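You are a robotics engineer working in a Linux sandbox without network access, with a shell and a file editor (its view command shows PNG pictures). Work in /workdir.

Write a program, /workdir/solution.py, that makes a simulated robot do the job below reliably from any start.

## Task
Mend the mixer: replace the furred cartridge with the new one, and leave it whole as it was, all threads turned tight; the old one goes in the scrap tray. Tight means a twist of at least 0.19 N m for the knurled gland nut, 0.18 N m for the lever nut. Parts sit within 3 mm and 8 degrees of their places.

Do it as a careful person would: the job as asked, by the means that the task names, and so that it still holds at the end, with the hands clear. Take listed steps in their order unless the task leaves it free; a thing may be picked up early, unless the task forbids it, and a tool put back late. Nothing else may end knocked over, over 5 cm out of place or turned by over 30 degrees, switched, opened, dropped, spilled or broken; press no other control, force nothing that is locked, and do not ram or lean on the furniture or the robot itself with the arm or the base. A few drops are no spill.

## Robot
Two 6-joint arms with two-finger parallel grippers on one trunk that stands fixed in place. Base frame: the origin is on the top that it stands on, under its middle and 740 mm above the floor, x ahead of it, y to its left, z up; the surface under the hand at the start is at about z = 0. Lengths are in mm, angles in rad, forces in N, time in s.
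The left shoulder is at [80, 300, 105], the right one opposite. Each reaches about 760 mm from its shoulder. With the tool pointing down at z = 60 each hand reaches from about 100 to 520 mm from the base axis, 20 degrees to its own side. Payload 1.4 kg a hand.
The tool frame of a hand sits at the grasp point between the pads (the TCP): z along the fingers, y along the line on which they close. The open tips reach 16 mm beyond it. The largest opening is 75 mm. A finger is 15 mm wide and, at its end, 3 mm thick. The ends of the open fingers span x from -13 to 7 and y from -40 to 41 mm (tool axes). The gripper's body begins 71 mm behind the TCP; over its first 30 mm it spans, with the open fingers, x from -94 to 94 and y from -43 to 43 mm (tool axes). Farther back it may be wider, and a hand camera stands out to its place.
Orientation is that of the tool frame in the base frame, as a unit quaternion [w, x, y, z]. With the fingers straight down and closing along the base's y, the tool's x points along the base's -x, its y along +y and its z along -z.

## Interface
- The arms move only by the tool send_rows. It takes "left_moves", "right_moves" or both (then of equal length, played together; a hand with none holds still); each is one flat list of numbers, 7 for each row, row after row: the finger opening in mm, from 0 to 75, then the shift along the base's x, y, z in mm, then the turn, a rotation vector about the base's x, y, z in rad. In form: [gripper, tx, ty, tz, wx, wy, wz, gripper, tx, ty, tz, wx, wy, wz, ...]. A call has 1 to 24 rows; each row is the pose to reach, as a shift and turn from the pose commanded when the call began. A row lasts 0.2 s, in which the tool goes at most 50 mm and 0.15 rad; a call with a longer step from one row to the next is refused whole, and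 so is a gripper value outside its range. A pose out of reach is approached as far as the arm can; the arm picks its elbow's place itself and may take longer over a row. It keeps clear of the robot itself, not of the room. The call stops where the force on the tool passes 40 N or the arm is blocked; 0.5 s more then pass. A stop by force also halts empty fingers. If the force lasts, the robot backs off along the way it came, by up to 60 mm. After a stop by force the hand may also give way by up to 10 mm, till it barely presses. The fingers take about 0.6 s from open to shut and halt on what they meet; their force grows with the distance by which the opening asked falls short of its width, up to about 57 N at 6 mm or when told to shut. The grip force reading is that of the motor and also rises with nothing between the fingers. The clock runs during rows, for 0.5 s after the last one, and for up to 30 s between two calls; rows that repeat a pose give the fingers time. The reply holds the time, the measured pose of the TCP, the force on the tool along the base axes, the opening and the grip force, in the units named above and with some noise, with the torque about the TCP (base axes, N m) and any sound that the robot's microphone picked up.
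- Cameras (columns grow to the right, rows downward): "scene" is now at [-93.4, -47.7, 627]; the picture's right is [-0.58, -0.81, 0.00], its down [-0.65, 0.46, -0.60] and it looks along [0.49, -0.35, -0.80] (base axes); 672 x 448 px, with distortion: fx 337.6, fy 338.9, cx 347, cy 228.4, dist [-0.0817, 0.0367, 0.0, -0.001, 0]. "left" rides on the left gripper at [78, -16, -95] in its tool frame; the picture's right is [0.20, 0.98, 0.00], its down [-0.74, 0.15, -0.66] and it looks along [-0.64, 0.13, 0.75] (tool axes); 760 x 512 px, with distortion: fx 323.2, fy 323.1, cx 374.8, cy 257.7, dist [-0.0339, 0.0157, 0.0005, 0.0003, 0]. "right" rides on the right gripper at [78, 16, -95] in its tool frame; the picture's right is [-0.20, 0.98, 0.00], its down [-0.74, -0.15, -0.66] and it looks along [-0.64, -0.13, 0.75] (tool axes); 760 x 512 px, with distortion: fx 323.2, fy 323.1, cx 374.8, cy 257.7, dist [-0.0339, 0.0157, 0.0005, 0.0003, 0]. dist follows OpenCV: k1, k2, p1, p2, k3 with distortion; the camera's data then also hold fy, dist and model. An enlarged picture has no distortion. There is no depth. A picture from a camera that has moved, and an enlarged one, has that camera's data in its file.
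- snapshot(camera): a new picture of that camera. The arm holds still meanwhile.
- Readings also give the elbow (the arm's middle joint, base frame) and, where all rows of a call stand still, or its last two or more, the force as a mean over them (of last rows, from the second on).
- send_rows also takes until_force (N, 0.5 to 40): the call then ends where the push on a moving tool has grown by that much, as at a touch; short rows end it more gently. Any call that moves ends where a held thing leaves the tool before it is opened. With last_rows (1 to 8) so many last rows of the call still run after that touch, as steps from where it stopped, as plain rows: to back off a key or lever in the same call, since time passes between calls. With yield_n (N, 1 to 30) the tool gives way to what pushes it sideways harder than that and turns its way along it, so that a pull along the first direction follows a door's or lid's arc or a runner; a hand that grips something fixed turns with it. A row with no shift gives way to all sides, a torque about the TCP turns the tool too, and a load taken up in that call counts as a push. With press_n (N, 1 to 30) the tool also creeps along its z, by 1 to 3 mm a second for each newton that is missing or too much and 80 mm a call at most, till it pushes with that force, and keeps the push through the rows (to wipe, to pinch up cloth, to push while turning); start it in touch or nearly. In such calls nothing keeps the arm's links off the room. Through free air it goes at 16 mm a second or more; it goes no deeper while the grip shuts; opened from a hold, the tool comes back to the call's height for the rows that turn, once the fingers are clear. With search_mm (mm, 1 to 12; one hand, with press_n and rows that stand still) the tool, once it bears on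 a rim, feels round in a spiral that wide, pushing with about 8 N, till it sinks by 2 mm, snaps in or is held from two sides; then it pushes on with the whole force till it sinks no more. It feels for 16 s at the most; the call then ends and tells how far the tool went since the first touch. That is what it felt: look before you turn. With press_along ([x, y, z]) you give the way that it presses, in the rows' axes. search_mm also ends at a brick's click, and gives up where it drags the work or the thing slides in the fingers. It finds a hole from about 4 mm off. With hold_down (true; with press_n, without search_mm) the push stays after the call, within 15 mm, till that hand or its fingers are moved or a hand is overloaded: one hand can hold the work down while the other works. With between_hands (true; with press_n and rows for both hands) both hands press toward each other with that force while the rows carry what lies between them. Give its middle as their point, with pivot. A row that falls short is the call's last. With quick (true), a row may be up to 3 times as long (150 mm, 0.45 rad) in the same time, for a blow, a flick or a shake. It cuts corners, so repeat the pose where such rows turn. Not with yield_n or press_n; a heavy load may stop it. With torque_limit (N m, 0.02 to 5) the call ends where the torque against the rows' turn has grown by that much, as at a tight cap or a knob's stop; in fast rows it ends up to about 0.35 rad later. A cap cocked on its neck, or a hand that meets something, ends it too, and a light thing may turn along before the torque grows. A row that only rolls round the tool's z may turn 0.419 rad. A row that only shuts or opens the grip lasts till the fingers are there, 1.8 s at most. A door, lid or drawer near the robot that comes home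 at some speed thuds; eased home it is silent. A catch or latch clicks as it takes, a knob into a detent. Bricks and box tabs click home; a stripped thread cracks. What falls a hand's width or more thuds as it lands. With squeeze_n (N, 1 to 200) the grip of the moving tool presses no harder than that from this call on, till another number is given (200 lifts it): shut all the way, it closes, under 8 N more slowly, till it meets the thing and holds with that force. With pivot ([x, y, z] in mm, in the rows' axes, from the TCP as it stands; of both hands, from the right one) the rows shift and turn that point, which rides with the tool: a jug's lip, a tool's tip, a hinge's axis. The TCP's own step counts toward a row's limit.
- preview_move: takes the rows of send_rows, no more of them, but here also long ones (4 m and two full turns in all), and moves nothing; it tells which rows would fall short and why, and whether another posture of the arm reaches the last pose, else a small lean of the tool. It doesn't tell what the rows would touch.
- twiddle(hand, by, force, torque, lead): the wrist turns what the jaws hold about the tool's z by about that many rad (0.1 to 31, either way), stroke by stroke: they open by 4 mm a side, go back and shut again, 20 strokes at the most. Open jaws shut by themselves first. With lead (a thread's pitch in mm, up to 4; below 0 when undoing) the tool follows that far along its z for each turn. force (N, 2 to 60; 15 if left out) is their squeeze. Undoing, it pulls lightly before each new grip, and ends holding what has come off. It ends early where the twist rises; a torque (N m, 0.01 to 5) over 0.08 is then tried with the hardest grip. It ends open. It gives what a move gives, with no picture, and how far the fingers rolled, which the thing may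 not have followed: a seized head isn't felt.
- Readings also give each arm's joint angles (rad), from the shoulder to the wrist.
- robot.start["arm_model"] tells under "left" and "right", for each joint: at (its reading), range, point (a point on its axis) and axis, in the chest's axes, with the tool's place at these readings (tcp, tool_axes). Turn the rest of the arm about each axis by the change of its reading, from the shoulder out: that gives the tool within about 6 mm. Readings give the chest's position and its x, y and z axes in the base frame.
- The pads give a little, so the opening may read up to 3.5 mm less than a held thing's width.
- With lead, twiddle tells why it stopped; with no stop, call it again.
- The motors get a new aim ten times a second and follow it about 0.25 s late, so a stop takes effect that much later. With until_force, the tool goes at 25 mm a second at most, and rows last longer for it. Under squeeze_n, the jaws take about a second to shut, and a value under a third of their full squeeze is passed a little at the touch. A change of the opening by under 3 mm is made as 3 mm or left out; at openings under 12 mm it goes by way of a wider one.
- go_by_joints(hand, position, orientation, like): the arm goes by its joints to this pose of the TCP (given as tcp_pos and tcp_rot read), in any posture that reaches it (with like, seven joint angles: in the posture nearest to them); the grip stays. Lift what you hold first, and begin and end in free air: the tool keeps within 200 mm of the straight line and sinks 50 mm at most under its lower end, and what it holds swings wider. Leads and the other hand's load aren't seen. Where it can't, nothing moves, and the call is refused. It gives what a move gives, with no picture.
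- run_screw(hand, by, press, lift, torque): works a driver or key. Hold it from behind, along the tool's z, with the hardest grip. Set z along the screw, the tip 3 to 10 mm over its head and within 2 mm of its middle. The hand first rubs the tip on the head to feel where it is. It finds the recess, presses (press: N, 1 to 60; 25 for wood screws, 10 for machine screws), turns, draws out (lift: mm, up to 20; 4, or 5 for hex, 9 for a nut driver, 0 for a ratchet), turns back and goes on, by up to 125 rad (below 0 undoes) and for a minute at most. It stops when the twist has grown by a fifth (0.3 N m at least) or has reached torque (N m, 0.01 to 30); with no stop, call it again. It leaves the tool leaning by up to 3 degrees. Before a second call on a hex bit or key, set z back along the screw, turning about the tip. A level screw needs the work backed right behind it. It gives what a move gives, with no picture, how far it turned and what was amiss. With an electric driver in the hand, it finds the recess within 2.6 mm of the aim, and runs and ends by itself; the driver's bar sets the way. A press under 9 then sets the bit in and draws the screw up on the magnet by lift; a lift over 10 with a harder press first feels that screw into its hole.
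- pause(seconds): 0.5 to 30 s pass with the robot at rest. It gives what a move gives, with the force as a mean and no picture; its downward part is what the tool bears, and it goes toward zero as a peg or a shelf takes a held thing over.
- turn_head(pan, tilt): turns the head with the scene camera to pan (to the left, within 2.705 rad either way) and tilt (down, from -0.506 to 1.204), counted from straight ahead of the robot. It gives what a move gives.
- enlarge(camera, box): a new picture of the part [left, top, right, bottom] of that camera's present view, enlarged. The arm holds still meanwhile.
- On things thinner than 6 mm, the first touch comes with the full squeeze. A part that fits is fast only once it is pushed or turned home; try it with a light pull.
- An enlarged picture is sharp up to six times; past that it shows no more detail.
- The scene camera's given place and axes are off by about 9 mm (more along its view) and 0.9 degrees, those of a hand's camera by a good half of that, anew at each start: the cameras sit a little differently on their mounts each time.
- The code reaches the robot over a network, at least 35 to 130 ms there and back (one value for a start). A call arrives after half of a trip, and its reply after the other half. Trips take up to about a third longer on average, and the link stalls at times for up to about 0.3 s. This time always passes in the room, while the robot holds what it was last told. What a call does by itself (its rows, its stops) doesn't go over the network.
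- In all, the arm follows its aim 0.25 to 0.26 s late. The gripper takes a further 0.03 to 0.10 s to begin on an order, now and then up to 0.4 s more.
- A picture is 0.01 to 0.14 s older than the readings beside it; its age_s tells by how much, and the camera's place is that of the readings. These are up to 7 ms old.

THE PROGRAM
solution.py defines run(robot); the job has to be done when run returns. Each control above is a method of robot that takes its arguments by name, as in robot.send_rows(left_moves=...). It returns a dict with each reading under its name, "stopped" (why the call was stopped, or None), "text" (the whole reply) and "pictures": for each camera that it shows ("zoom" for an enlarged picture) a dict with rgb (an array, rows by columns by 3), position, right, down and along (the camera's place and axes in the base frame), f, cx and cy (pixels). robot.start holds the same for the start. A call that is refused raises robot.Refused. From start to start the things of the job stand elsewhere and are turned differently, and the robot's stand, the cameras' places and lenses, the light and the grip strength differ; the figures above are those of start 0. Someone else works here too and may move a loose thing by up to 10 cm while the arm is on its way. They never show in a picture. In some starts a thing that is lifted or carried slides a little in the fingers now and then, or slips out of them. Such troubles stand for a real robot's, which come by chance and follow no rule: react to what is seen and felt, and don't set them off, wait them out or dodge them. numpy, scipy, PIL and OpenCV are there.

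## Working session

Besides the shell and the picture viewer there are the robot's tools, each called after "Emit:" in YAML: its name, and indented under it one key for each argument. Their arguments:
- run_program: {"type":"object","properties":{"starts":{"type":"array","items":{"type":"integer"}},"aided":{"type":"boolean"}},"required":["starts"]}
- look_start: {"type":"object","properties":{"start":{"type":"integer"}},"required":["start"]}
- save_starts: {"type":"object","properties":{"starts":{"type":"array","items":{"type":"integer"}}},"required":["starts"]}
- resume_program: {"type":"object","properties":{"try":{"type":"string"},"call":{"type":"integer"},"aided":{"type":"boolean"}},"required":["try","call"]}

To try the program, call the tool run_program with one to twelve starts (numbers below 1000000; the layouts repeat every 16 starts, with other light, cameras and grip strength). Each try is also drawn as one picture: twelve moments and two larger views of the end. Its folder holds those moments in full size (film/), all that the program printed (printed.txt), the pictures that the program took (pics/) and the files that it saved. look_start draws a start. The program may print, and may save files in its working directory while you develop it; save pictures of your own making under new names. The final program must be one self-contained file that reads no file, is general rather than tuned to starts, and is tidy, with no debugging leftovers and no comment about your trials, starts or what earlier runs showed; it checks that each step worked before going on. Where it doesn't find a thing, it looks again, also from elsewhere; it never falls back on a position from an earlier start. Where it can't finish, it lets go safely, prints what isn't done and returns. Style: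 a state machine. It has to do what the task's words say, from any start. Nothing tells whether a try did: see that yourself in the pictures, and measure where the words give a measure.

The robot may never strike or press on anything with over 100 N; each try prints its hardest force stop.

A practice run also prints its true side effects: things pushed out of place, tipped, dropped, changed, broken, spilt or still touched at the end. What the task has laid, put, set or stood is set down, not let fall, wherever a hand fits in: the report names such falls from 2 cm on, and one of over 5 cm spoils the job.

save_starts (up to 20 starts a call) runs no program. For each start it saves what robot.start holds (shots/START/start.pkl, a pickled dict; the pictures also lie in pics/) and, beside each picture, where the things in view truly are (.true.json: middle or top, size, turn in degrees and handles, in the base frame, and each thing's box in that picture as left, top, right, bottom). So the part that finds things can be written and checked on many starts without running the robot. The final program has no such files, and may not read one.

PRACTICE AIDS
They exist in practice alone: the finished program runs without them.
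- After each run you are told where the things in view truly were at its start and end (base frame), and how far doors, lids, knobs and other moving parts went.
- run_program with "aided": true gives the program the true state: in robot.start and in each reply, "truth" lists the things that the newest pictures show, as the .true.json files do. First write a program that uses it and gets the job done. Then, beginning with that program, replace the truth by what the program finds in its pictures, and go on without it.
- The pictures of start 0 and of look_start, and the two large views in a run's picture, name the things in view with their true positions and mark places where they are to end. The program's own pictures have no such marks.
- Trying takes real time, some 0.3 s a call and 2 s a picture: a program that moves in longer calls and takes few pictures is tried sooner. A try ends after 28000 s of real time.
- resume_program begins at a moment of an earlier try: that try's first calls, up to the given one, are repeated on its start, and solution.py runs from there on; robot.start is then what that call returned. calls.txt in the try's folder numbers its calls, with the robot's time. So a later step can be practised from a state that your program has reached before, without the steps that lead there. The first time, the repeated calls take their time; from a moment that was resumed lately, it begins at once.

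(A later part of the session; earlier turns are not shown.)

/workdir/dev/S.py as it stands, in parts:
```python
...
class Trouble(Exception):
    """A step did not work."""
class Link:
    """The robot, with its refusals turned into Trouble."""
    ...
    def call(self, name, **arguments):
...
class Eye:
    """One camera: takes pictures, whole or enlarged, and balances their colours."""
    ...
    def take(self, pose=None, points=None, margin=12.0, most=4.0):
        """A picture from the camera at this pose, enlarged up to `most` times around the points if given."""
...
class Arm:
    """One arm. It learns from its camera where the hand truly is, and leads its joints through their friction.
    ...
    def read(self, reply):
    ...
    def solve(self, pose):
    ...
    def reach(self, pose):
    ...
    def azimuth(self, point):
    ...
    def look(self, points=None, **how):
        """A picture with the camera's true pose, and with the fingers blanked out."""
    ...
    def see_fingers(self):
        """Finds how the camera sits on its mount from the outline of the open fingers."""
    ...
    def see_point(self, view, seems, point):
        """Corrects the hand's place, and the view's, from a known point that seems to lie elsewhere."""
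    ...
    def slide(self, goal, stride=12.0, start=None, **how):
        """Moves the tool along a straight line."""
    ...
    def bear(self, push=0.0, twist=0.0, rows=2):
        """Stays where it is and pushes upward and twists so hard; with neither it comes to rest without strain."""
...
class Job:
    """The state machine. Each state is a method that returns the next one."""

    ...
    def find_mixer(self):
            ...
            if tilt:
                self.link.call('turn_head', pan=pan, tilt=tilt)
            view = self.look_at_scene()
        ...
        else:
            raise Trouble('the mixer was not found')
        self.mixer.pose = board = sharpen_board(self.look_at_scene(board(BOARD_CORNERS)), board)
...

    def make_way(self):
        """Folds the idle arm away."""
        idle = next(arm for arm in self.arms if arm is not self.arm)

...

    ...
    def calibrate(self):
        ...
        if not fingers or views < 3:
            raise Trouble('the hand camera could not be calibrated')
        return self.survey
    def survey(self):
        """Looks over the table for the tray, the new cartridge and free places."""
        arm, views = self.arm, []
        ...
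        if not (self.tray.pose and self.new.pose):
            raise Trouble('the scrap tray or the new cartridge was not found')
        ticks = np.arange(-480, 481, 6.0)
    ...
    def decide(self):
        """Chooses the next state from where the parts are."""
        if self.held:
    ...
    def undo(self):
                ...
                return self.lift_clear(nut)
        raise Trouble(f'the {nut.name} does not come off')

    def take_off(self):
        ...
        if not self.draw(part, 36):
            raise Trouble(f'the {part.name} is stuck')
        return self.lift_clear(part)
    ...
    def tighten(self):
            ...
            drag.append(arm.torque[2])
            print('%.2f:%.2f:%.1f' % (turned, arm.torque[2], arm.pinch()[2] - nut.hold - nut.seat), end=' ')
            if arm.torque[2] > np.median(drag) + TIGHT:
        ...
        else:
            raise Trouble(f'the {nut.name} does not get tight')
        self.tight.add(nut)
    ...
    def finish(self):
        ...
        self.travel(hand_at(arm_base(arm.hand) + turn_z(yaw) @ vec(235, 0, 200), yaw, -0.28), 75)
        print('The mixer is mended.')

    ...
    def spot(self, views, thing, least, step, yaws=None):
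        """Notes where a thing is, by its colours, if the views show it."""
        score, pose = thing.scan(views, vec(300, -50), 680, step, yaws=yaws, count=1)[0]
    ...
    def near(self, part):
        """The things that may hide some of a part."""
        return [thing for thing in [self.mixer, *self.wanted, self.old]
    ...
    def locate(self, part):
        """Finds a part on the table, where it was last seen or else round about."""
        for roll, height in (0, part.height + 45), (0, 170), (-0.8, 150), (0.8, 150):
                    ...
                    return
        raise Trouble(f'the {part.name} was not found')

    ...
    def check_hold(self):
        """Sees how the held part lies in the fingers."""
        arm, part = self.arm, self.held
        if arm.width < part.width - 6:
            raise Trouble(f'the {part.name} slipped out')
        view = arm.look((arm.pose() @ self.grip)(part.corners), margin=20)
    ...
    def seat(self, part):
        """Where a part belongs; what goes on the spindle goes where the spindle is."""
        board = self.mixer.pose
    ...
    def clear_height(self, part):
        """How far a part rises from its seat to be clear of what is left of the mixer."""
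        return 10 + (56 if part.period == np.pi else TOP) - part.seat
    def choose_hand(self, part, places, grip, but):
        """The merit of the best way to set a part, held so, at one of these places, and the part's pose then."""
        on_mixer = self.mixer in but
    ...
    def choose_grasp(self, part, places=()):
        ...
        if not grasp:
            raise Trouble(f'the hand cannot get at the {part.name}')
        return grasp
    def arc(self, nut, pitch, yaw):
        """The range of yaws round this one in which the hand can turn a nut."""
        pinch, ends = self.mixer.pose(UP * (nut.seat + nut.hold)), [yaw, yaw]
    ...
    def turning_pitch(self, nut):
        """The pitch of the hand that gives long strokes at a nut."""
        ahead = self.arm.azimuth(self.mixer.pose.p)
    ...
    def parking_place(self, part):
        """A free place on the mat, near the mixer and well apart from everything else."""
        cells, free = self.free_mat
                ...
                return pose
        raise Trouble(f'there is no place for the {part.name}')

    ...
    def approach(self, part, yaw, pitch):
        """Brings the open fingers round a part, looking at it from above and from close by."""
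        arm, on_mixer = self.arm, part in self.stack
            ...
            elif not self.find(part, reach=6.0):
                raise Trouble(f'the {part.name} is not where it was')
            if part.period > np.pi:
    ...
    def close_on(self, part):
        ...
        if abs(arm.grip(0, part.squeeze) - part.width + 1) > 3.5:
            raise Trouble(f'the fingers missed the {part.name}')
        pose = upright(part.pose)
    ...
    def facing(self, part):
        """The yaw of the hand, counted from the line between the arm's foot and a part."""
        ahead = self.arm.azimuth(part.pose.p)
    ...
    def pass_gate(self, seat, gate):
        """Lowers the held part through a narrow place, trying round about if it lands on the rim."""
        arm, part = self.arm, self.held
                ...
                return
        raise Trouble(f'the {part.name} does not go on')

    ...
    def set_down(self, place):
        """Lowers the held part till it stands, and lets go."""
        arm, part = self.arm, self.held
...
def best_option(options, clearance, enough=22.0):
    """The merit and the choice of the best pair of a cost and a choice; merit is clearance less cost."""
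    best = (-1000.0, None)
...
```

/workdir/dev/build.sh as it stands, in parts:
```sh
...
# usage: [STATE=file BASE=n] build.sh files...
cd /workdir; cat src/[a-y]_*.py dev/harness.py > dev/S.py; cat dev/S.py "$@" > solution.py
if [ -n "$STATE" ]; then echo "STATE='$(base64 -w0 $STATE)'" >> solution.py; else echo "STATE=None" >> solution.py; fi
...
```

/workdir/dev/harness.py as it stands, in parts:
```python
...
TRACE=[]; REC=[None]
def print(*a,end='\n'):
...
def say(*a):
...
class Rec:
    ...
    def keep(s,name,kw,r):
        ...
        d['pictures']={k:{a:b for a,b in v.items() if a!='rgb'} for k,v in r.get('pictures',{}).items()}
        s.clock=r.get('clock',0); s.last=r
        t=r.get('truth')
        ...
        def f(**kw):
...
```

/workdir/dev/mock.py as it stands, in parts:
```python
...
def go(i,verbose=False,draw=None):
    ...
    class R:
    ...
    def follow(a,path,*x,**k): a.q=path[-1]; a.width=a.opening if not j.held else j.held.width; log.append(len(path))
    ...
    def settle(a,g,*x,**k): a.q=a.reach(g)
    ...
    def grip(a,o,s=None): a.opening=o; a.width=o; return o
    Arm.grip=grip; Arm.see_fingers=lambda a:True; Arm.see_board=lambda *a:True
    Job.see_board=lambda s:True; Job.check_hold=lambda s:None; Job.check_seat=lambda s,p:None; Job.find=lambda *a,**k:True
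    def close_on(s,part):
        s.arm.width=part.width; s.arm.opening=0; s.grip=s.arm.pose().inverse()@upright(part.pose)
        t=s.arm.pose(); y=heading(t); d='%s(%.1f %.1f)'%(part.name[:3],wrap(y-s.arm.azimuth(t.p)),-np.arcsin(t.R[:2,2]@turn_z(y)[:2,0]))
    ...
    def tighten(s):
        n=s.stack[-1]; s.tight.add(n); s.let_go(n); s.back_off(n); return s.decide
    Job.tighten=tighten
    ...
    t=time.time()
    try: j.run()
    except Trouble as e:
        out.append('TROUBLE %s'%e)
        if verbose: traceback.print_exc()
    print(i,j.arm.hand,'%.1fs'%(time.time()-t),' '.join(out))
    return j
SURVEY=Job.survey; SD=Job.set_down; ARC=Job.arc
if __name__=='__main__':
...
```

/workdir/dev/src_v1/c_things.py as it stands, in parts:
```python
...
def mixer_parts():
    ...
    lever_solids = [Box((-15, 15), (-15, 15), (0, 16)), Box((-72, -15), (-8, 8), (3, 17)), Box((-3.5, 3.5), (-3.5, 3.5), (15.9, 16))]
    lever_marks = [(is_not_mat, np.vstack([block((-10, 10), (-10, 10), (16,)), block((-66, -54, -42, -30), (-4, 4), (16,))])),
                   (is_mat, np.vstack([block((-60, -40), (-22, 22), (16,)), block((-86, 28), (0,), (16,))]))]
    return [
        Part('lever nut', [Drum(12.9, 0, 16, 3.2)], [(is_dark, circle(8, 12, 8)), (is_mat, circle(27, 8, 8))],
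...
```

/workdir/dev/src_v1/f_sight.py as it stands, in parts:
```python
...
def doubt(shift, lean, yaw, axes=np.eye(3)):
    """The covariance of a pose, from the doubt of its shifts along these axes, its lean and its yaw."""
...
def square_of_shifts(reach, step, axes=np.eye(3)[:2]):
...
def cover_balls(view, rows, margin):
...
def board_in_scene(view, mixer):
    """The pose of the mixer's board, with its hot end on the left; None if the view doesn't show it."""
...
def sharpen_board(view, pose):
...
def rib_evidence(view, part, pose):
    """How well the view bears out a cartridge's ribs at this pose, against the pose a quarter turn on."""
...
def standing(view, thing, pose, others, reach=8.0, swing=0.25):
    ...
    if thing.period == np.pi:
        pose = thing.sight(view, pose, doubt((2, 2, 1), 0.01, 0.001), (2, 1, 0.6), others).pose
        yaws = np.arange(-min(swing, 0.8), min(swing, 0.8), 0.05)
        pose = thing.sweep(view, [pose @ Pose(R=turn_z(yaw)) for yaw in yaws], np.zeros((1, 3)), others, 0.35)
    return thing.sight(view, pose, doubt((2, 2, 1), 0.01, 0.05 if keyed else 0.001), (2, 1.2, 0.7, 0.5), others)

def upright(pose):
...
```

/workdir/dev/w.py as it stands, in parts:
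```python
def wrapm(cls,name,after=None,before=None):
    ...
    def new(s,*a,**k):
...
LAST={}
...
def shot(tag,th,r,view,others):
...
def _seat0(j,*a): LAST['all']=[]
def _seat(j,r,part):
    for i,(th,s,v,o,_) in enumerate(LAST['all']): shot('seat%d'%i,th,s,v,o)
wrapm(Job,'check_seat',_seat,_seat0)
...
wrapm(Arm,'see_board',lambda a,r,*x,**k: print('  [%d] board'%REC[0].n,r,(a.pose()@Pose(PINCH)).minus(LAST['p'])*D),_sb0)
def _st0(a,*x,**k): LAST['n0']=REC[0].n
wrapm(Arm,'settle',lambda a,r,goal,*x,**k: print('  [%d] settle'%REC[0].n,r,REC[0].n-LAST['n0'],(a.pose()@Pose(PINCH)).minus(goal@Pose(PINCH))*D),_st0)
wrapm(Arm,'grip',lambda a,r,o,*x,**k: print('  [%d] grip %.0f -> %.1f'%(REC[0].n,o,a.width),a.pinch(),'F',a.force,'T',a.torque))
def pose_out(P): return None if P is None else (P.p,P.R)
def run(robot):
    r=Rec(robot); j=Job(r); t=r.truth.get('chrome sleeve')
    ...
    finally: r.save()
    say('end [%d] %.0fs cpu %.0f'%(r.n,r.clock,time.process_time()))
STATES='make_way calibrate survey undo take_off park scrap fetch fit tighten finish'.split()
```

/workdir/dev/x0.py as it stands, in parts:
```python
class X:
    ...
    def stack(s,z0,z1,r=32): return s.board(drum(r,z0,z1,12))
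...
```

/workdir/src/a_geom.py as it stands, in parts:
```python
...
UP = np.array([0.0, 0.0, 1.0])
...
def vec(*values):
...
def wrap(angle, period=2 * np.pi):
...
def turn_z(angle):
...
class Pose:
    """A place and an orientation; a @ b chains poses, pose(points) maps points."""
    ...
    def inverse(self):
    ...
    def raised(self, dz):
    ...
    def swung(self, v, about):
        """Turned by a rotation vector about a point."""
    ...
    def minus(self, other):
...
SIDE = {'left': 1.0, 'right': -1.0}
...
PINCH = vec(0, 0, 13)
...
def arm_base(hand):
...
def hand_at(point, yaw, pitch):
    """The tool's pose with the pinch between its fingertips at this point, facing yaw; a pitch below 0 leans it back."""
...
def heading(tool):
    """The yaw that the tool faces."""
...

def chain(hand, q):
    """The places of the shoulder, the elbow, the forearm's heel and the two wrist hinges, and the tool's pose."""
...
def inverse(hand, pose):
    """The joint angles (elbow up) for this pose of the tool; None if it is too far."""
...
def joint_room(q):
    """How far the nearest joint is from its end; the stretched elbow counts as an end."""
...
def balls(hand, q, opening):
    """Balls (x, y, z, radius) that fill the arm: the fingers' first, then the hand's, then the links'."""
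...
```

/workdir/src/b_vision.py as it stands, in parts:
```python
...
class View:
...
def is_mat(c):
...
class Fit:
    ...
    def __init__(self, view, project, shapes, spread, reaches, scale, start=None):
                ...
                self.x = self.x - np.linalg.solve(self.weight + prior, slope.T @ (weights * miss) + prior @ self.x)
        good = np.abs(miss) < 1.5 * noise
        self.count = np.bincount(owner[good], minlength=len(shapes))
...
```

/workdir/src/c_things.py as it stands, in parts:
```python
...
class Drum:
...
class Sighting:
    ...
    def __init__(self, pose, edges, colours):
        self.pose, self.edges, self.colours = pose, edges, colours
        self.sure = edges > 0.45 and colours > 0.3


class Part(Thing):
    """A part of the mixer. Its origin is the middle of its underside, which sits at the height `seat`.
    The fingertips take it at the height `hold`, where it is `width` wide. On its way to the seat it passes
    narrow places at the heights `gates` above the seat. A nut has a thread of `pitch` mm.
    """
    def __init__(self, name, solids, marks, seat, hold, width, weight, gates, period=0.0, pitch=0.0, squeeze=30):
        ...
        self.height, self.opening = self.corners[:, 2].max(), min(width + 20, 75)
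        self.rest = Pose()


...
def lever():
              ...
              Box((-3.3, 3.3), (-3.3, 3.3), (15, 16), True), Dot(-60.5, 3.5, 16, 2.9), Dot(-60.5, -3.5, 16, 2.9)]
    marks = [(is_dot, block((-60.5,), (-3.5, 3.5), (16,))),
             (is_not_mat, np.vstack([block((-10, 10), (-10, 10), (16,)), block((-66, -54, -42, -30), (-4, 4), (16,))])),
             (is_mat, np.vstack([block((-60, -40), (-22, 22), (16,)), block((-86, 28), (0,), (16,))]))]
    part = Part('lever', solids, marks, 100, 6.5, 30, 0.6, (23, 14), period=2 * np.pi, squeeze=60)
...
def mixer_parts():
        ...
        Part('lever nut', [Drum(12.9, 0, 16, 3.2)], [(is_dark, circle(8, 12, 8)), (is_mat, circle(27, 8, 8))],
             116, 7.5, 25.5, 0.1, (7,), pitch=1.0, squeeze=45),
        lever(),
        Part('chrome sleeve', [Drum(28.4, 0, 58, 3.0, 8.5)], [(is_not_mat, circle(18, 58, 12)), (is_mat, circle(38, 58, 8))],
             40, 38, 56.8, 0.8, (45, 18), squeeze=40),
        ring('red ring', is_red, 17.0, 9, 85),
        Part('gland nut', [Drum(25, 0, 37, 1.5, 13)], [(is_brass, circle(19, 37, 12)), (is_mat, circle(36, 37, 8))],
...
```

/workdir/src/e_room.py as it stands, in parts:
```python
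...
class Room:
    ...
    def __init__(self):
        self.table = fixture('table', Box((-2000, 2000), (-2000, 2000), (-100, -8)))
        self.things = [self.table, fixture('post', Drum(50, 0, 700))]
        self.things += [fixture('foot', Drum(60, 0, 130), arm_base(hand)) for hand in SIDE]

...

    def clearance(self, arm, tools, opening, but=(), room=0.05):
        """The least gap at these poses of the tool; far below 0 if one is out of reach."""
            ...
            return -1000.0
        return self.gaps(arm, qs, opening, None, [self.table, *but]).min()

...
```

View /tmp/m.png

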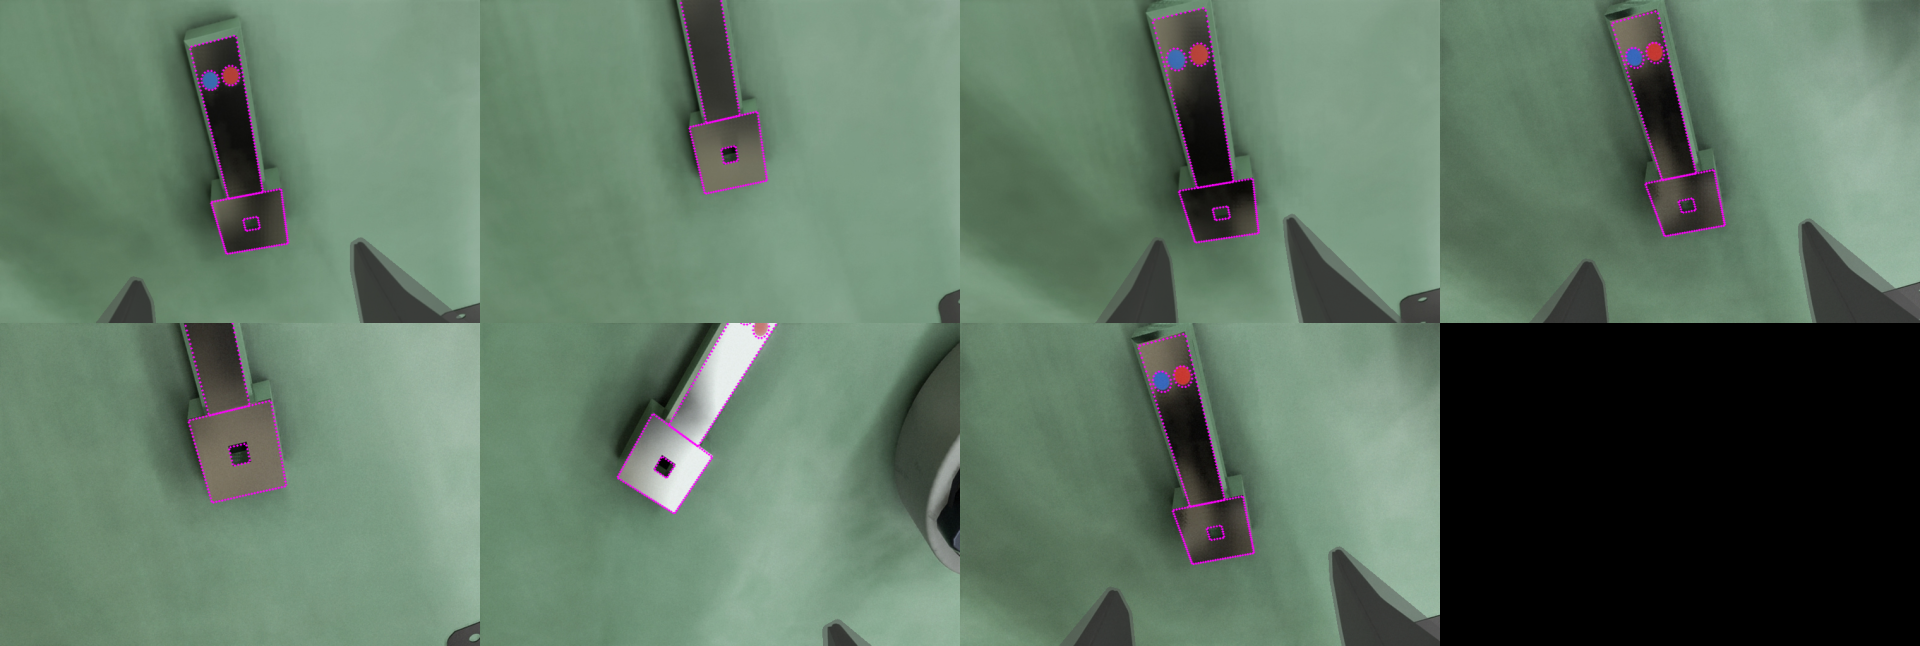

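```bash
cd /workdir && python3 - <<'E'
s=open('src/c_things.py').read()
s=s.replace('''    marks = [(is_dot, block((-60.5,), (-3.5, 3.5), (16,))),
             (is_not_mat, np.vstack([block((-10, 10), (-10, 10), (16,)), block((-66, -54, -42, -30), (-4, 4), (16,))])),
''','''    marks = [(is_not_mat, np.vstack([block((-10, 10), (-10, 10), (16,)), block((-66, -54, -42, -30), (-4, 4), (16,))])),
             (is_dot, block((-60.5,), (-3.5, 3.5), (16,))),
''')
s=s.replace("self.sure = edges > 0.45 and colours > 0.3","self.sure = edges > 0.5 and colours > 0.3")
s=s.replace("        self.rest = Pose()\n","        self.rest, self.wound, self.tight = Pose(), THREAD, True\n")
s=s.replace("class Part(Thing):","THREAD = 2 * np.pi * 3\n\n\nclass Part(Thing):")
s=s.replace("A nut has a thread of `pitch` mm.","A nut has a thread of `pitch` mm, and is\n    `wound` so many rad onto it.")
s=s.replace("116, 7.5, 25.5, 0.1, (7,), pitch=1.0, squeeze=45)","116, 7.5, 25.5, 0.1, (7,), pitch=1.0, squeeze=60)")
s=s.replace("ring('red ring', is_red, 17.0, 9, 85)","ring('red ring', is_red, 16.8, 9, 85)")
s=s.replace("Drum(28.4, 0, 58, 3.0, 8.5)","Drum(28.5, 0, 58, 3.0, 8.5)")
open('src/c_things.py','w').write(s)
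s=open('src/b_vision.py').read()
s=s.replace("good = np.abs(miss) < 1.5 * noise","good = np.abs(miss) < 2.2 * noise")
open('src/b_vision.py','w').write(s)
s=open('src/e_room.py').read()
s=s.replace("def clearance(self, arm, tools, opening, but=(), room=0.05):","def clearance(self, arm, tools, opening, but=(), room=0.05, load=None):")
s=s.replace("return self.gaps(arm, qs, opening, None, [self.table, *but]).min()","return self.gaps(arm, qs, opening, load, [self.table, *but]).min()")
open('src/e_room.py','w').write(s)
s=open('src/f_sight.py').read()
s=s.replace("doubt((2, 2, 1), 0.01, 0.05 if keyed else 0.001), (2, 1.2, 0.7, 0.5)","doubt((2, 2, 2), 0.01, 0.05 if keyed else 0.001), (2, 1.2, 0.7, 0.5)")
s=s.replace("doubt((2, 2, 1), 0.01, 0.001), (2, 1, 0.6)","doubt((2, 2, 2), 0.01, 0.001), (2, 1, 0.6)")
open('src/f_sight.py','w').write(s)
E
cat > src/g_job.py <<'E'


# ---------------------------------------------------------------- the job

TOP = 123.0          # height of the cartridge's stud when it is seated
PITCHES = (-0.2, -0.3, -0.1, -0.4, -0.5, -0.6, -0.75, -0.9)
ROLLS = np.arange(-1.8, 1.81, 0.2)
TIGHT = 0.29         # N m, beyond the wrist's own friction
MOST_TROUBLES = 14


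class Job:
    """The state machine. Each state is a method that returns the next one."""

    def __init__(self, robot):
        self.link = Link(robot)
        self.arms = [Arm(self.link, hand) for hand in SIDE]
        self.scene = Eye(self.link, 'scene')
        self.mixer, self.tray, self.leaflet, self.bottle = mixer_body(), scrap_tray(), leaflet(), bottle()
        *parts, self.new = mixer_parts()
        self.old = parts[-1]
        self.stack = parts[::-1]
        self.wanted = [self.new] + self.stack[1:]
        self.room = Room()
        self.room.things += [self.mixer, self.tray, self.leaflet, self.bottle, self.new, *parts]
        self.chores = [self.find_mixer, self.make_way, self.calibrate, self.survey]
        self.arm = self.free_mat = self.held = self.grip = self.lost = None
        self.scrapped = self.askew = self.fumbled = False
        self.troubles = 0

    def run(self):
        state = self.decide
        while state:
            try:
                state = state()
            except Trouble as trouble:
                print(f'{state.__name__}: {trouble}')
                self.troubles += 1
                state = self.recover if self.troubles < MOST_TROUBLES else self.give_up

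    def decide(self):
        """Chooses the next state from where the parts are."""
        if self.chores:
            return self.chores[0]
        if self.held is self.old and not self.fumbled:
            return self.scrap
        if self.held:
            return self.fit if self.scrapped and not self.fumbled else self.park
        if self.lost:
            return self.hunt
        if self.undoing() or (self.stack and self.stack[-1].pitch and not self.stack[-1].tight):
            return self.take_hold
        return self.finish if self.scrapped and self.stack == self.wanted else self.fetch

    def undoing(self):
        return self.askew or self.old in self.stack

    def chore_done(self):
        self.chores.pop(0)
        return self.decide

    # States that prepare.

    def find_mixer(self):
        for pan, tilt in (None, None), (0, 0.95), (-0.6, 0.95), (0.6, 0.95):
            if tilt:
                self.link.call('turn_head', pan=pan, tilt=tilt)
            view = self.look_at_scene()
            board = board_in_scene(view, self.mixer)
            if board:
                break
        else:
            raise Trouble('the mixer was not found')
        self.mixer.pose = board = sharpen_board(self.look_at_scene(board(BOARD_CORNERS)), board)
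        for part in self.stack:
            part.pose = board.raised(part.seat)
        self.spot([view], self.leaflet, 0.3, 7.0, board.yaw + np.arange(-0.7, 0.7, 0.03))
        self.spot([view], self.tray, 0.4, 5.0)
        self.spot([view], self.new, 0.2, 4.0, [0])
        self.spot([view], self.bottle, 0.2, 6.0)
        self.arm = min(self.arms, key=self.awkwardness)
        return self.chore_done

    def make_way(self):
        """Folds the idle arm away."""
        idle = next(arm for arm in self.arms if arm is not self.arm)

        def merit(tool):
            return min(self.room.clearance(idle, [tool], 75), 60) + 0.3 * min(np.linalg.norm(tool.p - self.mixer.pose.p), 420)

        yaws = SIDE[idle.hand] * np.arange(0, 1.7, 0.2)
        tool = max((hand_at(arm_base(idle.hand) + turn_z(yaw) @ vec(215, 0, 200), yaw, -0.25) for yaw in yaws), key=merit)
        idle.follow(self.room.route(idle, idle.reach(tool), 75))
        self.room.things.append(fixture('idle arm', Balls(idle.balls() + [0, 0, 0, 15])))
        return self.chore_done

    def calibrate(self):
        """Learns where the hand truly is from its fingers, the board and the lever nut, seen from several sides."""
        arm, board, nut, fingers, views = self.arm, self.mixer.pose, self.stack[-1], False, 0
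        for roll, height in (0, 185), (-0.8, 172), (-1.5, 162), (0, 160), (0.8, 172), (1.5, 162):
            tool = self.vantage(board.p, height, 100, roll)
            if not tool:
                continue
            self.travel(tool, 75)
            fingers = fingers or arm.see_fingers()
            view, seems = arm.look(), None
            if not views:
                yaws = board.yaw + np.arange(-0.2, 0.2, 0.03)
                seems = self.mixer.scan([view], board.p, 90, yaws=yaws, count=1)[0][1]
            if arm.see_board(view, board, seems):
                views += 1
                seen = standing(view, nut, nut.pose, (), 5.0)
                if seen.sure:
                    arm.see_point(view, seen.pose(UP * nut.hold), nut.pose(UP * nut.hold))
        if not fingers or views < 2:
            raise Trouble('the hand camera could not be calibrated')
        shift = arm.error[6:9] * [1, 1, 0]
        arm.error[6:9] -= shift
        for thing in self.mixer, self.tray, self.leaflet, self.bottle, self.new, *self.stack:
            thing.pose = thing.pose and thing.pose.moved(-shift)
        return self.chore_done

    def survey(self):
        """Looks over the table for the tray, the new cartridge and free places."""
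        arm, views = self.arm, []
        base, ahead = arm_base(arm.hand), arm.azimuth(self.mixer.pose.p)
        for aside in (-0.3, 0.6, 1.5):
            yaw = ahead + SIDE[arm.hand] * aside
            tool = hand_at(base + turn_z(yaw) @ vec(215, 0, 190), yaw, -0.22)
            if self.room.clearance(arm, [tool], 75) > 15:
                self.travel(tool, 75)
                views.append(arm.look())
        views.append(self.look_at_scene())
        for thing, least, step, yaws in (self.tray, 0.4, 4.0, None), (self.new, 0.2, 3.0, [0]), (self.bottle, 0.3, 5.0, None):
            self.spot(views[:-1], thing, least, step, yaws) or self.spot(views[-1:], thing, least, step, yaws)
        if not (self.tray.pose and self.new.pose):
            raise Trouble('the scrap tray or the new cartridge was not found')
        ticks = np.arange(-480, 481, 6.0)
        cells = (base + block(ticks, ticks, (0,))).reshape(len(ticks), -1, 3)
        mat = np.any([view.shows(view.pixels(cells)) & is_mat(view.colours(view.pixels(cells))) for view in views], axis=0)
        if self.leaflet.pose:
            mat &= self.leaflet.pose.inverse()(cells)[..., 0] < 60
        mat = cv2.medianBlur(mat.astype(np.uint8), 3)
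        self.free_mat = cells[::2, ::2].reshape(-1, 3), 6 * cv2.distanceTransform(mat, cv2.DIST_L2, 5)[::2, ::2].ravel()
        return self.chore_done

    # States that take the mixer apart.

    def take_hold(self):
        """Grips the top part of the mixer."""
        part = self.stack[-1]
        self.approach(part, *self.choose_grasp(part, self.tray_places() if part is self.old else ()))
        self.close_on(part)
        if not part.pitch:
            return self.pull_off
        return self.undo if self.undoing() else self.tighten

    def undo(self):
        """Unscrews a nut in strokes, of which the last ends where the hand can rise; a light pull tells if it is free."""
        nut = self.stack[-1]
        middle, pitch = self.choose_grasp(nut)
        low, high = self.arc(nut, pitch, middle)
        nut.tight = False
        for _ in range(10):
            left = max(nut.wound + 1.2, 0) - (middle - self.facing(nut))
            strokes = np.ceil(left / (high - low))
            for _ in range(int(strokes)):
                self.screw(nut, high, -1.0)
                self.regrip(nut, high - left / strokes, pitch)
            self.screw(nut, middle, -1.0)
            if self.pull(nut, 6):
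                return self.lift_clear
            self.regrip(nut, low, pitch)
        raise Trouble(f'the {nut.name} does not come off')

    def pull_off(self):
        part = self.stack[-1]
        if not self.pull(part, 34):
            raise Trouble(f'the {part.name} is stuck')
        return self.lift_clear

    def lift_clear(self):
        part = self.held
        self.askew = False
        self.arm.slide((self.seat(part) @ Pose(R=turn_z(self.held_pose().yaw - self.seat(part).yaw)) @ self.grip.inverse()).raised(self.clear_height(part)), 8)
        self.check_hold()
        return self.decide

    def park(self):
        self.set_down(self.parking_place(self.held))
        self.fumbled = False
        return self.decide

    def scrap(self):
        self.find_tray()
        self.set_down(self.place_for(self.tray_places(), [self.tray]))
        self.scrapped = True
        return self.decide

    # States that put it together.

    def fetch(self):
        """Takes up the part that is due from the table."""
        part = self.wanted[len(self.stack)] if self.scrapped else self.old
        self.locate(part)
        self.approach(part, *self.choose_grasp(part, [self.seat(part)] if self.scrapped else self.tray_places()))
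        self.close_on(part)
        self.take_up(part)
        self.arm.rise(25)
        self.check_hold()
        return self.decide

    def fit(self):
        arm, part = self.arm, self.held
        seat = self.place_for([self.seat(part)], [self.mixer, *self.stack])
        self.travel((seat @ self.grip.inverse()).raised(self.clear_height(part)))
        self.see_board()
        self.check_hold()
        arm.settle((seat @ self.grip.inverse()).raised(self.clear_height(part)), 1.5, 3)
        for gate in part.gates:
            self.pass_gate(seat, gate)
        if part.pitch:
            arm.slide((seat @ self.grip.inverse()).raised(3 * part.pitch - 3), 4)
        else:
            self.press_home(seat)
        part.pose = Pose(np.r_[seat.p[:2], self.held_pose().p[2]], seat.R)
        self.held, arm.burden, part.wound = None, 0.0, 0.0
        self.stack.append(part)
        if part.pitch:
            return self.start_thread
        self.let_go(part)
        self.back_off(part)
        return self.check_seat

    def start_thread(self):
        """Turns the nut back on its thread's start, so that the first stroke forward is a long one."""
        nut = self.stack[-1]
        self.screw(nut, self.arc(nut, pitch_of(self.arm.pose()), self.facing(nut))[1], -1.0, 0.0)
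        nut.wound = 0.0
        return self.tighten

    def tighten(self):
        """Screws a nut on in steps that shorten as the twist grows."""
        arm, nut = self.arm, self.stack[-1]
        middle, pitch = self.choose_grasp(nut)
        low, high = self.arc(nut, pitch_of(arm.pose()), self.facing(nut))
        drag, twist, before = [0.06], 0.0, 0.0
        while twist < TIGHT or before < 0.5 * TIGHT:
            if nut.wound > THREAD + 4 * np.pi:
                self.askew, nut.wound = True, 0.0
                raise Trouble(f'the {nut.name} does not get tight')
            step = np.clip(0.8 * (TIGHT - twist), 0.05, 0.25)
            if self.facing(nut) - step < low:
                low, high = self.arc(nut, pitch, middle)
                self.regrip(nut, high, pitch)
            self.screw(nut, self.facing(nut) - step, -2.0)
            before, twist = twist, arm.torque[2] - np.median(drag)
            print('%.2f:%.2f:%.1f' % (nut.wound, arm.torque[2], arm.pinch()[2] - nut.hold - nut.seat), end=' ')
            if twist < 0.1:
                drag.append(arm.torque[2])
        nut.tight = True
        self.let_go(nut)
        self.swing(nut, middle, pitch)
        self.back_off(nut)
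        return self.check_seat

    def check_seat(self):
        """Sees from above that the top part sits at its height, and where the spindle stands."""
        part = self.stack[-1]
        self.see_board()
        view = self.arm.look(self.mixer.pose(drum(34, part.seat, max(TOP, part.seat + part.height), 8)))
        seen = standing(view, part, part.pose, self.near(part), 3.0, 0.07)
        spindle = standing(view, self.new, self.new.pose, self.near(self.new), 2.5, 0.07)
        if spindle.sure and abs(spindle.pose.p[2] - self.new.seat) < 2.5:
            self.new.pose = upright(spindle.pose)
        print('seat', part.name, seen.pose.minus(self.mixer.pose.raised(part.seat)) * [1, 1, 1, 57, 57, 57], '%.2f' % seen.edges,
              'spindle', spindle.pose.minus(self.mixer.pose.raised(34)) * [1, 1, 1, 57, 57, 57], '%.2f' % spindle.edges)
        if seen.sure:
            part.pose = upright(seen.pose)
        if part.pose.p[2] > part.seat + 2.5:
            self.askew, part.tight = True, False
            raise Trouble(f'the {part.name} is not home')
        return self.decide

    def finish(self):
        self.stand_clear()
        print('The mixer is mended.')

    # States for when a step has not worked.

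    def recover(self):
        """Takes the strain off the hand and draws it back; a part that it still holds is put down and gripped anew."""
        arm, part = self.arm, self.held
        if not arm:
            return self.decide
        arm.bear()
        if part and arm.width < part.width - 6:
            part.pose, self.lost, self.held = self.held_pose(), part, None
        self.fumbled = bool(self.held)
        if not self.held:
            arm.burden = 0.0
            arm.grip(max(arm.opening, arm.width + 18))
        self.withdraw()
        return self.decide

    def hunt(self):
        raise Trouble(f'the {self.lost.name} is lost')

    def give_up(self):
        """Lets go safely and tells what is left to do."""
        try:
            if self.held:
                self.withdraw()
                self.park()
            if self.arm:
                self.arm.grip(75)
                self.withdraw()
        except Trouble as trouble:
            print(f'give_up: {trouble}')
        left = ['the furred cartridge is not in the tray'] * (not self.scrapped)
        left += [f'the {part.name} is not fitted' for part in self.wanted if part not in self.stack]
        left += [f'the {part.name} is not tight' for part in self.stack if not part.tight]
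        print('Not done:', '; '.join(left) or 'the last check')

    # Looking.

    def look_at_scene(self, points=None):
        view = self.scene.take(None, points, margin=20)
        for arm in self.arms:
            cover_balls(view, arm.balls(), 8)
        return view

    def look_past_held(self):
        view = self.arm.look()
        if self.held:
            view.cover(self.held_pose()(self.held.corners), 3)
        return view

    def spot(self, views, thing, least, step, yaws=None):
        """Notes where a thing is, by its colours, if the views show it."""
        score, pose = thing.scan(views, vec(300, -50), 680, step, yaws=yaws, count=1)[0]
        if score > least:
            thing.pose = pose
        return score > least

    def vantage(self, point, height, extent, roll=0.0):
        """A free pose from which the hand's camera sees the table so far round this point, or as much as it can."""
        yaw, best = self.arm.azimuth(point) + roll, max(extent - 65 + 0.23 * height, 0)
        for back in best + vec(0, -25, 35, -50, 80, -75, 140, 210):
            for pitch in (-0.2, -0.3, -0.45):
                tool = hand_at(point + turn_z(yaw) @ vec(-back, 0, height), yaw, pitch)
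                near_foot = np.linalg.norm((tool.p - arm_base(self.arm.hand))[:2]) < 175
                if not near_foot and self.room.clearance(self.arm, [tool], self.span(), load=self.load()) > 15:
                    return tool
        return None

    def near(self, part):
        """The things that may hide some of a part."""
        return [thing for thing in [self.mixer, *self.wanted, self.old]
                if thing is not part and thing.pose and np.linalg.norm((thing.pose.p - part.pose.p)[:2]) < 130]

    def locate(self, part):
        """Finds a part on the table, where it was last seen or else round about."""
        extent = np.abs(part.corners[:, :2]).max()
        for roll, height, more in (0, part.height + 45, 10), (0, 170, 100), (-0.8, 150, 100), (0.8, 150, 100):
            tool = self.vantage(part.pose.p, height, extent + more, roll)
            if tool:
                self.travel(tool, 75)
                if self.find(part, 0.8 if part is self.new else 0.2) or self.search(part):
                    return
        raise Trouble(f'the {part.name} was not found')

    def find(self, part, swing=0.1, reach=9.0):
        view = self.arm.look(part.pose(part.corners), margin=40)
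        seen = standing(view, part, part.pose, self.near(part), reach, swing)
        if seen.sure:
            part.pose = seen.pose
            if part.period == np.pi:
                print('ribs %.1f' % rib_evidence(view, part, part.pose))
            if part.period == np.pi and swing > 0.5 and rib_evidence(view, part, part.pose) < 0:
                part.pose = part.pose @ Pose(R=turn_z(np.pi / 2))
        return seen.sure

    def search(self, part):
        view, last = self.arm.look(), part.pose
        for score, pose in part.scan([view], last.p, 150, 2.5, part.rest):
            part.pose = pose
            if score > 0.1 and self.find(part, 0.8 if part.period == np.pi else 0.25):
                return True
        part.pose = last
        return False

    def find_tray(self):
        for roll, height in (0, 130), (-0.7, 150), (0.7, 150):
            tool = self.vantage(self.tray.pose.p, height, 100, roll)
            if tool:
                self.travel(tool)
                score, pose = self.tray.scan([self.look_past_held()], self.tray.pose.p, 160, 3.0, count=1)[0]
                print('tray %.2f' % score, pose.p - self.tray.pose.p)
                if score > 0.35:
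                    self.tray.pose = pose
                    return
        raise Trouble('the scrap tray was not found')

    def see_board(self):
        return self.arm.see_board(self.look_past_held(), self.mixer.pose)

    def check_hold(self):
        """Sees how the held part lies in the fingers."""
        arm, part = self.arm, self.held
        if arm.width < part.width - 6:
            raise Trouble(f'the {part.name} slipped out')
        view = arm.look(self.held_pose()(part.corners), margin=24)
        tool, pose = arm.pose(), self.held_pose()
        axes = turn_z(heading(tool))
        shifts = square_of_shifts(7, 1, axes.T[[0, 2]])
        swept = part.sweep(view, [pose.swung(axes[:, 1] * lean, tool(PINCH)) for lean in np.arange(-0.42, 0.43, 0.06)], shifts)
        spread = doubt((1.5, 0.5, 1.5), (0.01, 0.03), 0.04 if part.period else 0.001, axes)
        kept, moved = (part.sight(view, start, spread, (1.5, 1, 0.6, 0.4), self.stack) for start in (pose, swept))
        seen = moved if moved.edges > kept.edges + 0.08 else kept
        if seen.edges > 0.4:
            self.grip = tool.inverse() @ seen.pose
        if part.period == np.pi:
            print('ribs %.1f' % rib_evidence(view, part, self.held_pose()))
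        return seen

    # Choosing.

    def awkwardness(self, arm):
        base = arm_base(arm.hand)
        cost = abs(np.linalg.norm(self.mixer.pose.p - base) - 330)
        cost += sum(0.5 * max(np.linalg.norm(thing.pose.p - base) - 480, 0) for thing in (self.tray, self.new) if thing.pose)
        return cost + (100 if self.leaflet.pose and self.leaflet.distance(base) < 200 else 0)

    def seat(self, part):
        """Where a part belongs; what goes on the spindle goes where the spindle is."""
        board = self.mixer.pose
        if part is self.new or part.pitch > 1 or self.new not in self.stack:
            return board.raised(part.seat)
        axis = self.new.pose([0, 0, part.seat - self.new.seat])
        return Pose([*axis[:2], part.seat], turn_z(board.yaw + part.period / (2 * np.pi) * wrap(self.new.pose.yaw - board.yaw, np.pi)))

    def tray_places(self):
        middle = self.tray.pose.p * [1, 1, 0] + 4 * UP
        return [Pose(middle + self.tray.pose.R @ shift) for shift in [np.zeros(3), *block((-20, 20), (-20, 20), (0,))]]

    def clear_height(self, part):
        """How far a part rises from its seat to be clear of what is left of the mixer."""
        return 10 + (56 if part.period == np.pi else TOP) - part.seat

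    def choose_hand(self, part, places, grip, but):
        """The merit of the best way to set a part, held so, at one of these places, and the part's pose then."""
        on_mixer = self.mixer in but
        rises = (0, self.clear_height(part)) if on_mixer else (0, 45, 90)
        facing, options = heading(grip.inverse()), []
        for index, place in enumerate(places):
            ahead = self.arm.azimuth(place.p)
            if on_mixer and part.period:
                yaws = place.yaw + np.arange(0, 2 * np.pi - 0.1, part.period)
            else:
                yaws = ahead + ROLLS - facing
            options += [(4 * abs(wrap(yaw + facing - ahead)) + 3 * (index > 0), Pose(place.p, turn_z(yaw))) for yaw in yaws]

        def clearance(pose):
            tool = pose @ grip.inverse()
            return self.room.clearance(self.arm, [tool.raised(rise) for rise in rises], part.opening, [part, *but], 0.03)

        return best_option(options, clearance)

    def place_for(self, places, but):
        pose = self.choose_hand(self.held, places, self.grip, but)[1]
        if not pose:
            raise Trouble(f'the {self.held.name}, as it is held, cannot be brought to its place')
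        return pose

    def choose_grasp(self, part, places=()):
        """The yaw and pitch for taking a part so that it can be lifted clear and, if possible, set at one of these places."""
        on_mixer = part in self.stack
        but = [self.mixer, *self.stack] if on_mixer else [part]
        rise = max(self.clear_height(part) * on_mixer, self.hover_height(part) - part.pose.p[2] - part.hold, 30)
        pinch = part.pose(UP * part.hold)
        ahead = self.arm.azimuth(pinch)
        rolls = wrap(part.pose.yaw - ahead + vec(0, np.pi)) if part.period > np.pi else ROLLS
        lean = self.turning_pitch(part) if part.pitch and on_mixer else PITCHES[0]
        options = [(4 * abs(roll) + 25 * abs(pitch - lean), (ahead + roll, pitch)) for roll in rolls for pitch in PITCHES]

        def clearance(grasp):
            tool = hand_at(pinch, *grasp)
            here = self.room.clearance(self.arm, [tool, tool.raised(rise)], part.opening, but)
            if here < 0 or not places:
                return here
            there = [self.tray] if part is self.old else [self.mixer, *self.stack]
            return min(here, self.choose_hand(part, places, tool.inverse() @ part.pose, there)[0] + 3)

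        grasp = best_option(options, clearance)[1]
        if not (grasp or places):
            raise Trouble(f'the hand cannot get at the {part.name}')
        return grasp or self.choose_grasp(part)

    def arc(self, nut, pitch, yaw):
        """The range of yaws round this one in which the hand can turn a nut."""
        pinch, ends = self.mixer.pose(UP * (nut.seat + nut.hold)), [yaw, yaw]
        for i, step in enumerate((-0.1, 0.1)):
            while abs(ends[i] - self.arm.azimuth(pinch)) < 2.5 and 15 < self.room.clearance(
                    self.arm, [hand_at(pinch + UP * dz, ends[i] + step, pitch) for dz in (-1, 5)], nut.opening, [self.mixer, *self.stack], 0.08):
                ends[i] += step
        return ends

    def turning_pitch(self, nut):
        """The pitch of the hand that gives long strokes at a nut."""
        ahead = self.arm.azimuth(self.mixer.pose.p)
        return max((-0.2, -0.3, -0.4), key=lambda pitch: np.ptp(self.arc(nut, pitch, ahead)) + 3 * pitch)

    def parking_place(self, part):
        """A free place on the mat, near the mixer and well apart from everything else."""
        cells, free = self.free_mat
        middle = part.corners.mean(0) * [1, 1, 0] * (part.period > np.pi)
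        radius = np.linalg.norm((part.corners - middle)[:, :2], axis=1).max()
        out = np.linalg.norm(cells - arm_base(self.arm.hand), axis=1)
        gap = np.min([thing.distance(cells + 8 * UP) - 25 * (thing in (self.new, self.bottle, self.room.post))
                      for thing in self.room.standing([self.room.table])], axis=0) - radius
        cost = np.linalg.norm(cells - self.mixer.pose.p, axis=1) + 4 * np.maximum(55 - gap, 0)
        cost += 2 * np.maximum(np.abs(out - 300) - 60, 0) + 4 * np.maximum(130 - cells[:, 0], 0)
        usable = np.flatnonzero((free > radius + 14) & (gap > 22) & (out > 190) & (out < 460))
        for index in usable[np.argsort(cost[usable])][:400:2]:
            yaw = self.arm.azimuth(cells[index]) - heading(self.grip.inverse())
            merit, pose = self.choose_hand(part, [Pose(cells[index] - turn_z(yaw) @ middle)], self.grip, [])
            if merit > 12:
                return pose
        raise Trouble(f'there is no place for the {part.name}')

    # Moving.

    def held_pose(self):
        return self.arm.pose() @ self.grip

    def load(self):
        return self.held and (self.held, self.grip)

    def span(self):
        return self.arm.width if self.held else 75

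    def travel(self, tool, opening=None):
        arm = self.arm
        arm.opening = arm.opening if opening is None else opening
        arm.follow(self.room.route(arm, arm.reach(tool), max(arm.opening, arm.width), self.load()))

    def withdraw(self):
        """Raises the hand, straight as far as it can, till it and what it holds are above the mixer."""
        arm = self.arm
        lowest = self.held_pose().p[2] if self.held else arm.pinch()[2]
        rise = (TOP + 22 if np.linalg.norm((arm.pinch() - self.mixer.pose.p)[:2]) < 60 else 70) - lowest
        for height in np.arange(rise, 0, -8):
            if joint_room(arm.solve(arm.pose().raised(height))) > 0.02:
                return arm.rise(height, 8)

    def stand_clear(self):
        arm = self.arm
        yaw = arm.azimuth(self.mixer.pose.p) + 0.5 * SIDE[arm.hand]
        self.travel(hand_at(arm_base(arm.hand) + turn_z(yaw) @ vec(235, 0, 200), yaw, -0.28), 75)

    def hover_height(self, part):
        return max(part.pose.p[2] + part.height, TOP * (part in self.stack)) + 16

    def approach(self, part, yaw, pitch):
        """Brings the open fingers round a part, looking at it from above and from close by."""
        arm = self.arm
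        self.travel(hand_at(np.r_[part.pose.p[:2], self.hover_height(part)], yaw, pitch), part.opening)
        for close in (False, True):
            if part in self.stack:
                self.see_board()
            elif not self.find(part, reach=6.0):
                raise Trouble(f'the {part.name} is not where it was')
            if part.period > np.pi:
                yaw += wrap(part.pose.yaw - yaw, np.pi)
            tool = hand_at(part.pose(UP * part.hold), yaw, pitch)
            if not close:
                arm.settle(tool.raised(arm.pose().p[2] - tool.p[2]), 2.0, 3)
                arm.slide(tool)
        arm.settle(tool, 0.7)

    def close_on(self, part):
        arm = self.arm
        if abs(arm.grip(0, part.squeeze) - part.width + 1) > 3.5:
            raise Trouble(f'the fingers missed the {part.name}')
        across = arm.pose().R[:, 1]
        self.grip = arm.pose().inverse() @ part.pose.moved(across * (across @ (arm.pinch() - part.pose(UP * part.hold))))

    def pull(self, part, most):
        """Pulls at the top part, harder by steps up to so many N, and takes it up if it comes."""
        arm, start = self.arm, self.arm.pose()
        push = done = 0.0
        while push <= most:
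            arm.slide(start.raised(done + 7), 8, push=push + part.weight)
            gained, done = arm.pose().p[2] - start.p[2] - done, arm.pose().p[2] - start.p[2]
            if gained > 4.5:
                self.take_up(part)
                return True
            push += 3.0 * (gained < 2)
        arm.bear()
        return False

    def take_up(self, part):
        self.held, self.arm.burden, part.pose = part, part.weight, None
        self.stack = [other for other in self.stack if other is not part]

    def facing(self, part, tool=None):
        """The yaw of the hand, counted from the line between the arm's foot and a part."""
        ahead = self.arm.azimuth(part.pose.p)
        return ahead + wrap(heading(tool or self.arm.pose()) - ahead)

    def yaws_to(self, nut, yaw):
        return np.linspace(self.facing(nut), yaw, int(abs(yaw - self.facing(nut)) / 0.1) + 2)[1:]

    def swing(self, nut, yaw, pitch):
        """Swings the open hand round a nut to this yaw."""
        tools = [hand_at(nut.pose(UP * nut.hold), y, pitch) for y in self.yaws_to(nut, yaw)]
        self.arm.follow([self.arm.reach(tool) for tool in tools], swing=0.24)
        return tools[-1]

    def regrip(self, nut, yaw, pitch):
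        self.let_go(nut)
        self.arm.settle(self.swing(nut, yaw, pitch), 1.3, 4)
        self.close_on(nut)

    def screw(self, nut, yaw, push, lead=1.0):
        """Turns the gripped nut till the hand faces this yaw, following its thread."""
        arm, first = self.arm, self.facing(nut)
        angles = self.yaws_to(nut, yaw) - self.facing(nut, nut.pose @ self.grip.inverse())
        poses = [nut.pose.moved(vec(0, 0, max(lead * nut.pitch * angle / (2 * np.pi), nut.seat - nut.pose.p[2]), 0, 0, angle))
                 for angle in angles]
        arm.follow([arm.reach(pose @ self.grip.inverse()) for pose in poses], swing=0.12, push=push)
        nut.pose, nut.wound = poses[-1], nut.wound + first - self.facing(nut)

    def pass_gate(self, seat, gate):
        """Lowers the held part through a narrow place, trying round about if it lands on the rim."""
        arm, part = self.arm, self.held
        for attempt, shift in enumerate([np.zeros(3)] * 2 + list(circle(0.9, 0, 4)) + list(circle(1.8, 0, 5))):
            arm.slide((seat @ self.grip.inverse()).raised(gate + 4), 8)
            if attempt or gate == part.gates[0]:
                self.see_board()
                self.check_hold()
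            tool = (seat @ self.grip.inverse()).moved(shift)
            arm.settle(tool.raised(gate + 3), 0.4)
            arm.rise(tool.p[2] + gate - 5 - arm.pose().p[2], 3)
            print('gate', gate, attempt, '%.1f' % (arm.pose().p[2] - tool.p[2]), arm.pose().minus(tool) * [1, 1, 0, 57, 57, 57], arm.force)
            if arm.pose().p[2] < tool.p[2] + gate - 2:
                return
        raise Trouble(f'the {part.name} does not go on')

    def press_home(self, seat):
        """Presses the held part down, harder by steps, till it is at its seat; the lever needs a firm push."""
        arm, part = self.arm, self.held
        tool = seat @ self.grip.inverse()
        for push in np.arange(0, 33, 4):
            arm.slide(tool.raised(-2), 5, push=-push)
            print('press', push, '%.1f' % (arm.pose().p[2] - tool.p[2]), arm.pose().minus(tool) * [1, 1, 0, 57, 57, 57], arm.force)
            if arm.pose().p[2] < tool.p[2] + 1.0 and (push >= 20 or part.period < 4):
                break

    def set_down(self, place):
        """Lowers the held part till it stands, and lets go."""
        arm, part = self.arm, self.held
        self.travel((place @ self.grip.inverse()).raised(32 if part is self.old else 20))
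        self.check_hold()
        tool = place @ self.grip.inverse()
        arm.slide(tool.raised(6), 8)
        for depth in (3, 7, 11):
            arm.slide(tool.raised(-depth), 4)
            if arm.pose().p[2] > tool.p[2] - depth + 2.5:
                break
        part.pose, self.held = upright(self.held_pose()) @ part.rest, None
        self.let_go(part)
        self.back_off(part)

    def let_go(self, part):
        self.arm.burden = 0.0
        self.arm.bear(rows=1)
        self.arm.grip(part.opening)

    def back_off(self, part):
        self.arm.rise(self.hover_height(part) - 2 - self.arm.pinch()[2])


def best_option(options, clearance, enough=22.0):
    """The merit and the choice of the best pair of a cost and a choice; merit is clearance less cost."""
    best = (-1000.0, None)
    for cost, choice in sorted(options, key=lambda option: option[0]):
        if enough - cost <= best[0]:
            break
        gap = clearance(choice)
        if gap > 2 and min(gap, enough) - cost > best[0]:
            best = (min(gap, enough) - cost, choice)
    return best
E
python3 - <<'E'
import os; os.chdir('/workdir')
s=open('src/a_geom.py').read()
s=s.replace('''def chain(hand, q):''','''def pitch_of(tool):
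    return -np.arcsin(tool.R[:, 2] @ turn_z(heading(tool))[:, 0])


def chain(hand, q):''')
open('src/a_geom.py','w').write(s)
s=open('src/e_room.py').read()
s=s.replace("        self.things = [self.table, fixture('post', Drum(50, 0, 700))]\n        self.things += [fixture('foot', Drum(60, 0, 130), arm_base(hand)) for hand in SIDE]",
"        self.post = fixture('post', Drum(50, 0, 700))\n        self.things = [self.table, self.post] + [fixture('foot', Drum(60, 0, 130), arm_base(hand)) for hand in SIDE]")
open('src/e_room.py','w').write(s)
s=open('src/g_job.py').read()
s=s.replace('''        self.arm.slide((self.seat(part) @ Pose(R=turn_z(self.held_pose().yaw - self.seat(part).yaw)) @ self.grip.inverse()).raised(self.clear_height(part)), 8)
''','''        clear = Pose(self.seat(part).p + UP * self.clear_height(part), upright(self.held_pose()).R)
        self.arm.slide(clear @ self.grip.inverse(), 8)
''')
open('src/g_job.py','w').write(s)

s=open('dev/w.py').read()
s=s.replace("def _seat(j,r,part):\n    for i,(th,s,v,o,_) in enumerate(LAST['all']): shot('seat%d'%i,th,s,v,o)",
"def _seat(j,r):\n    d={th.name:(th,s,v,o) for th,s,v,o,_ in LAST['all']}\n    for i,x in enumerate(d.values()): shot('seat%d'%i,*x)")
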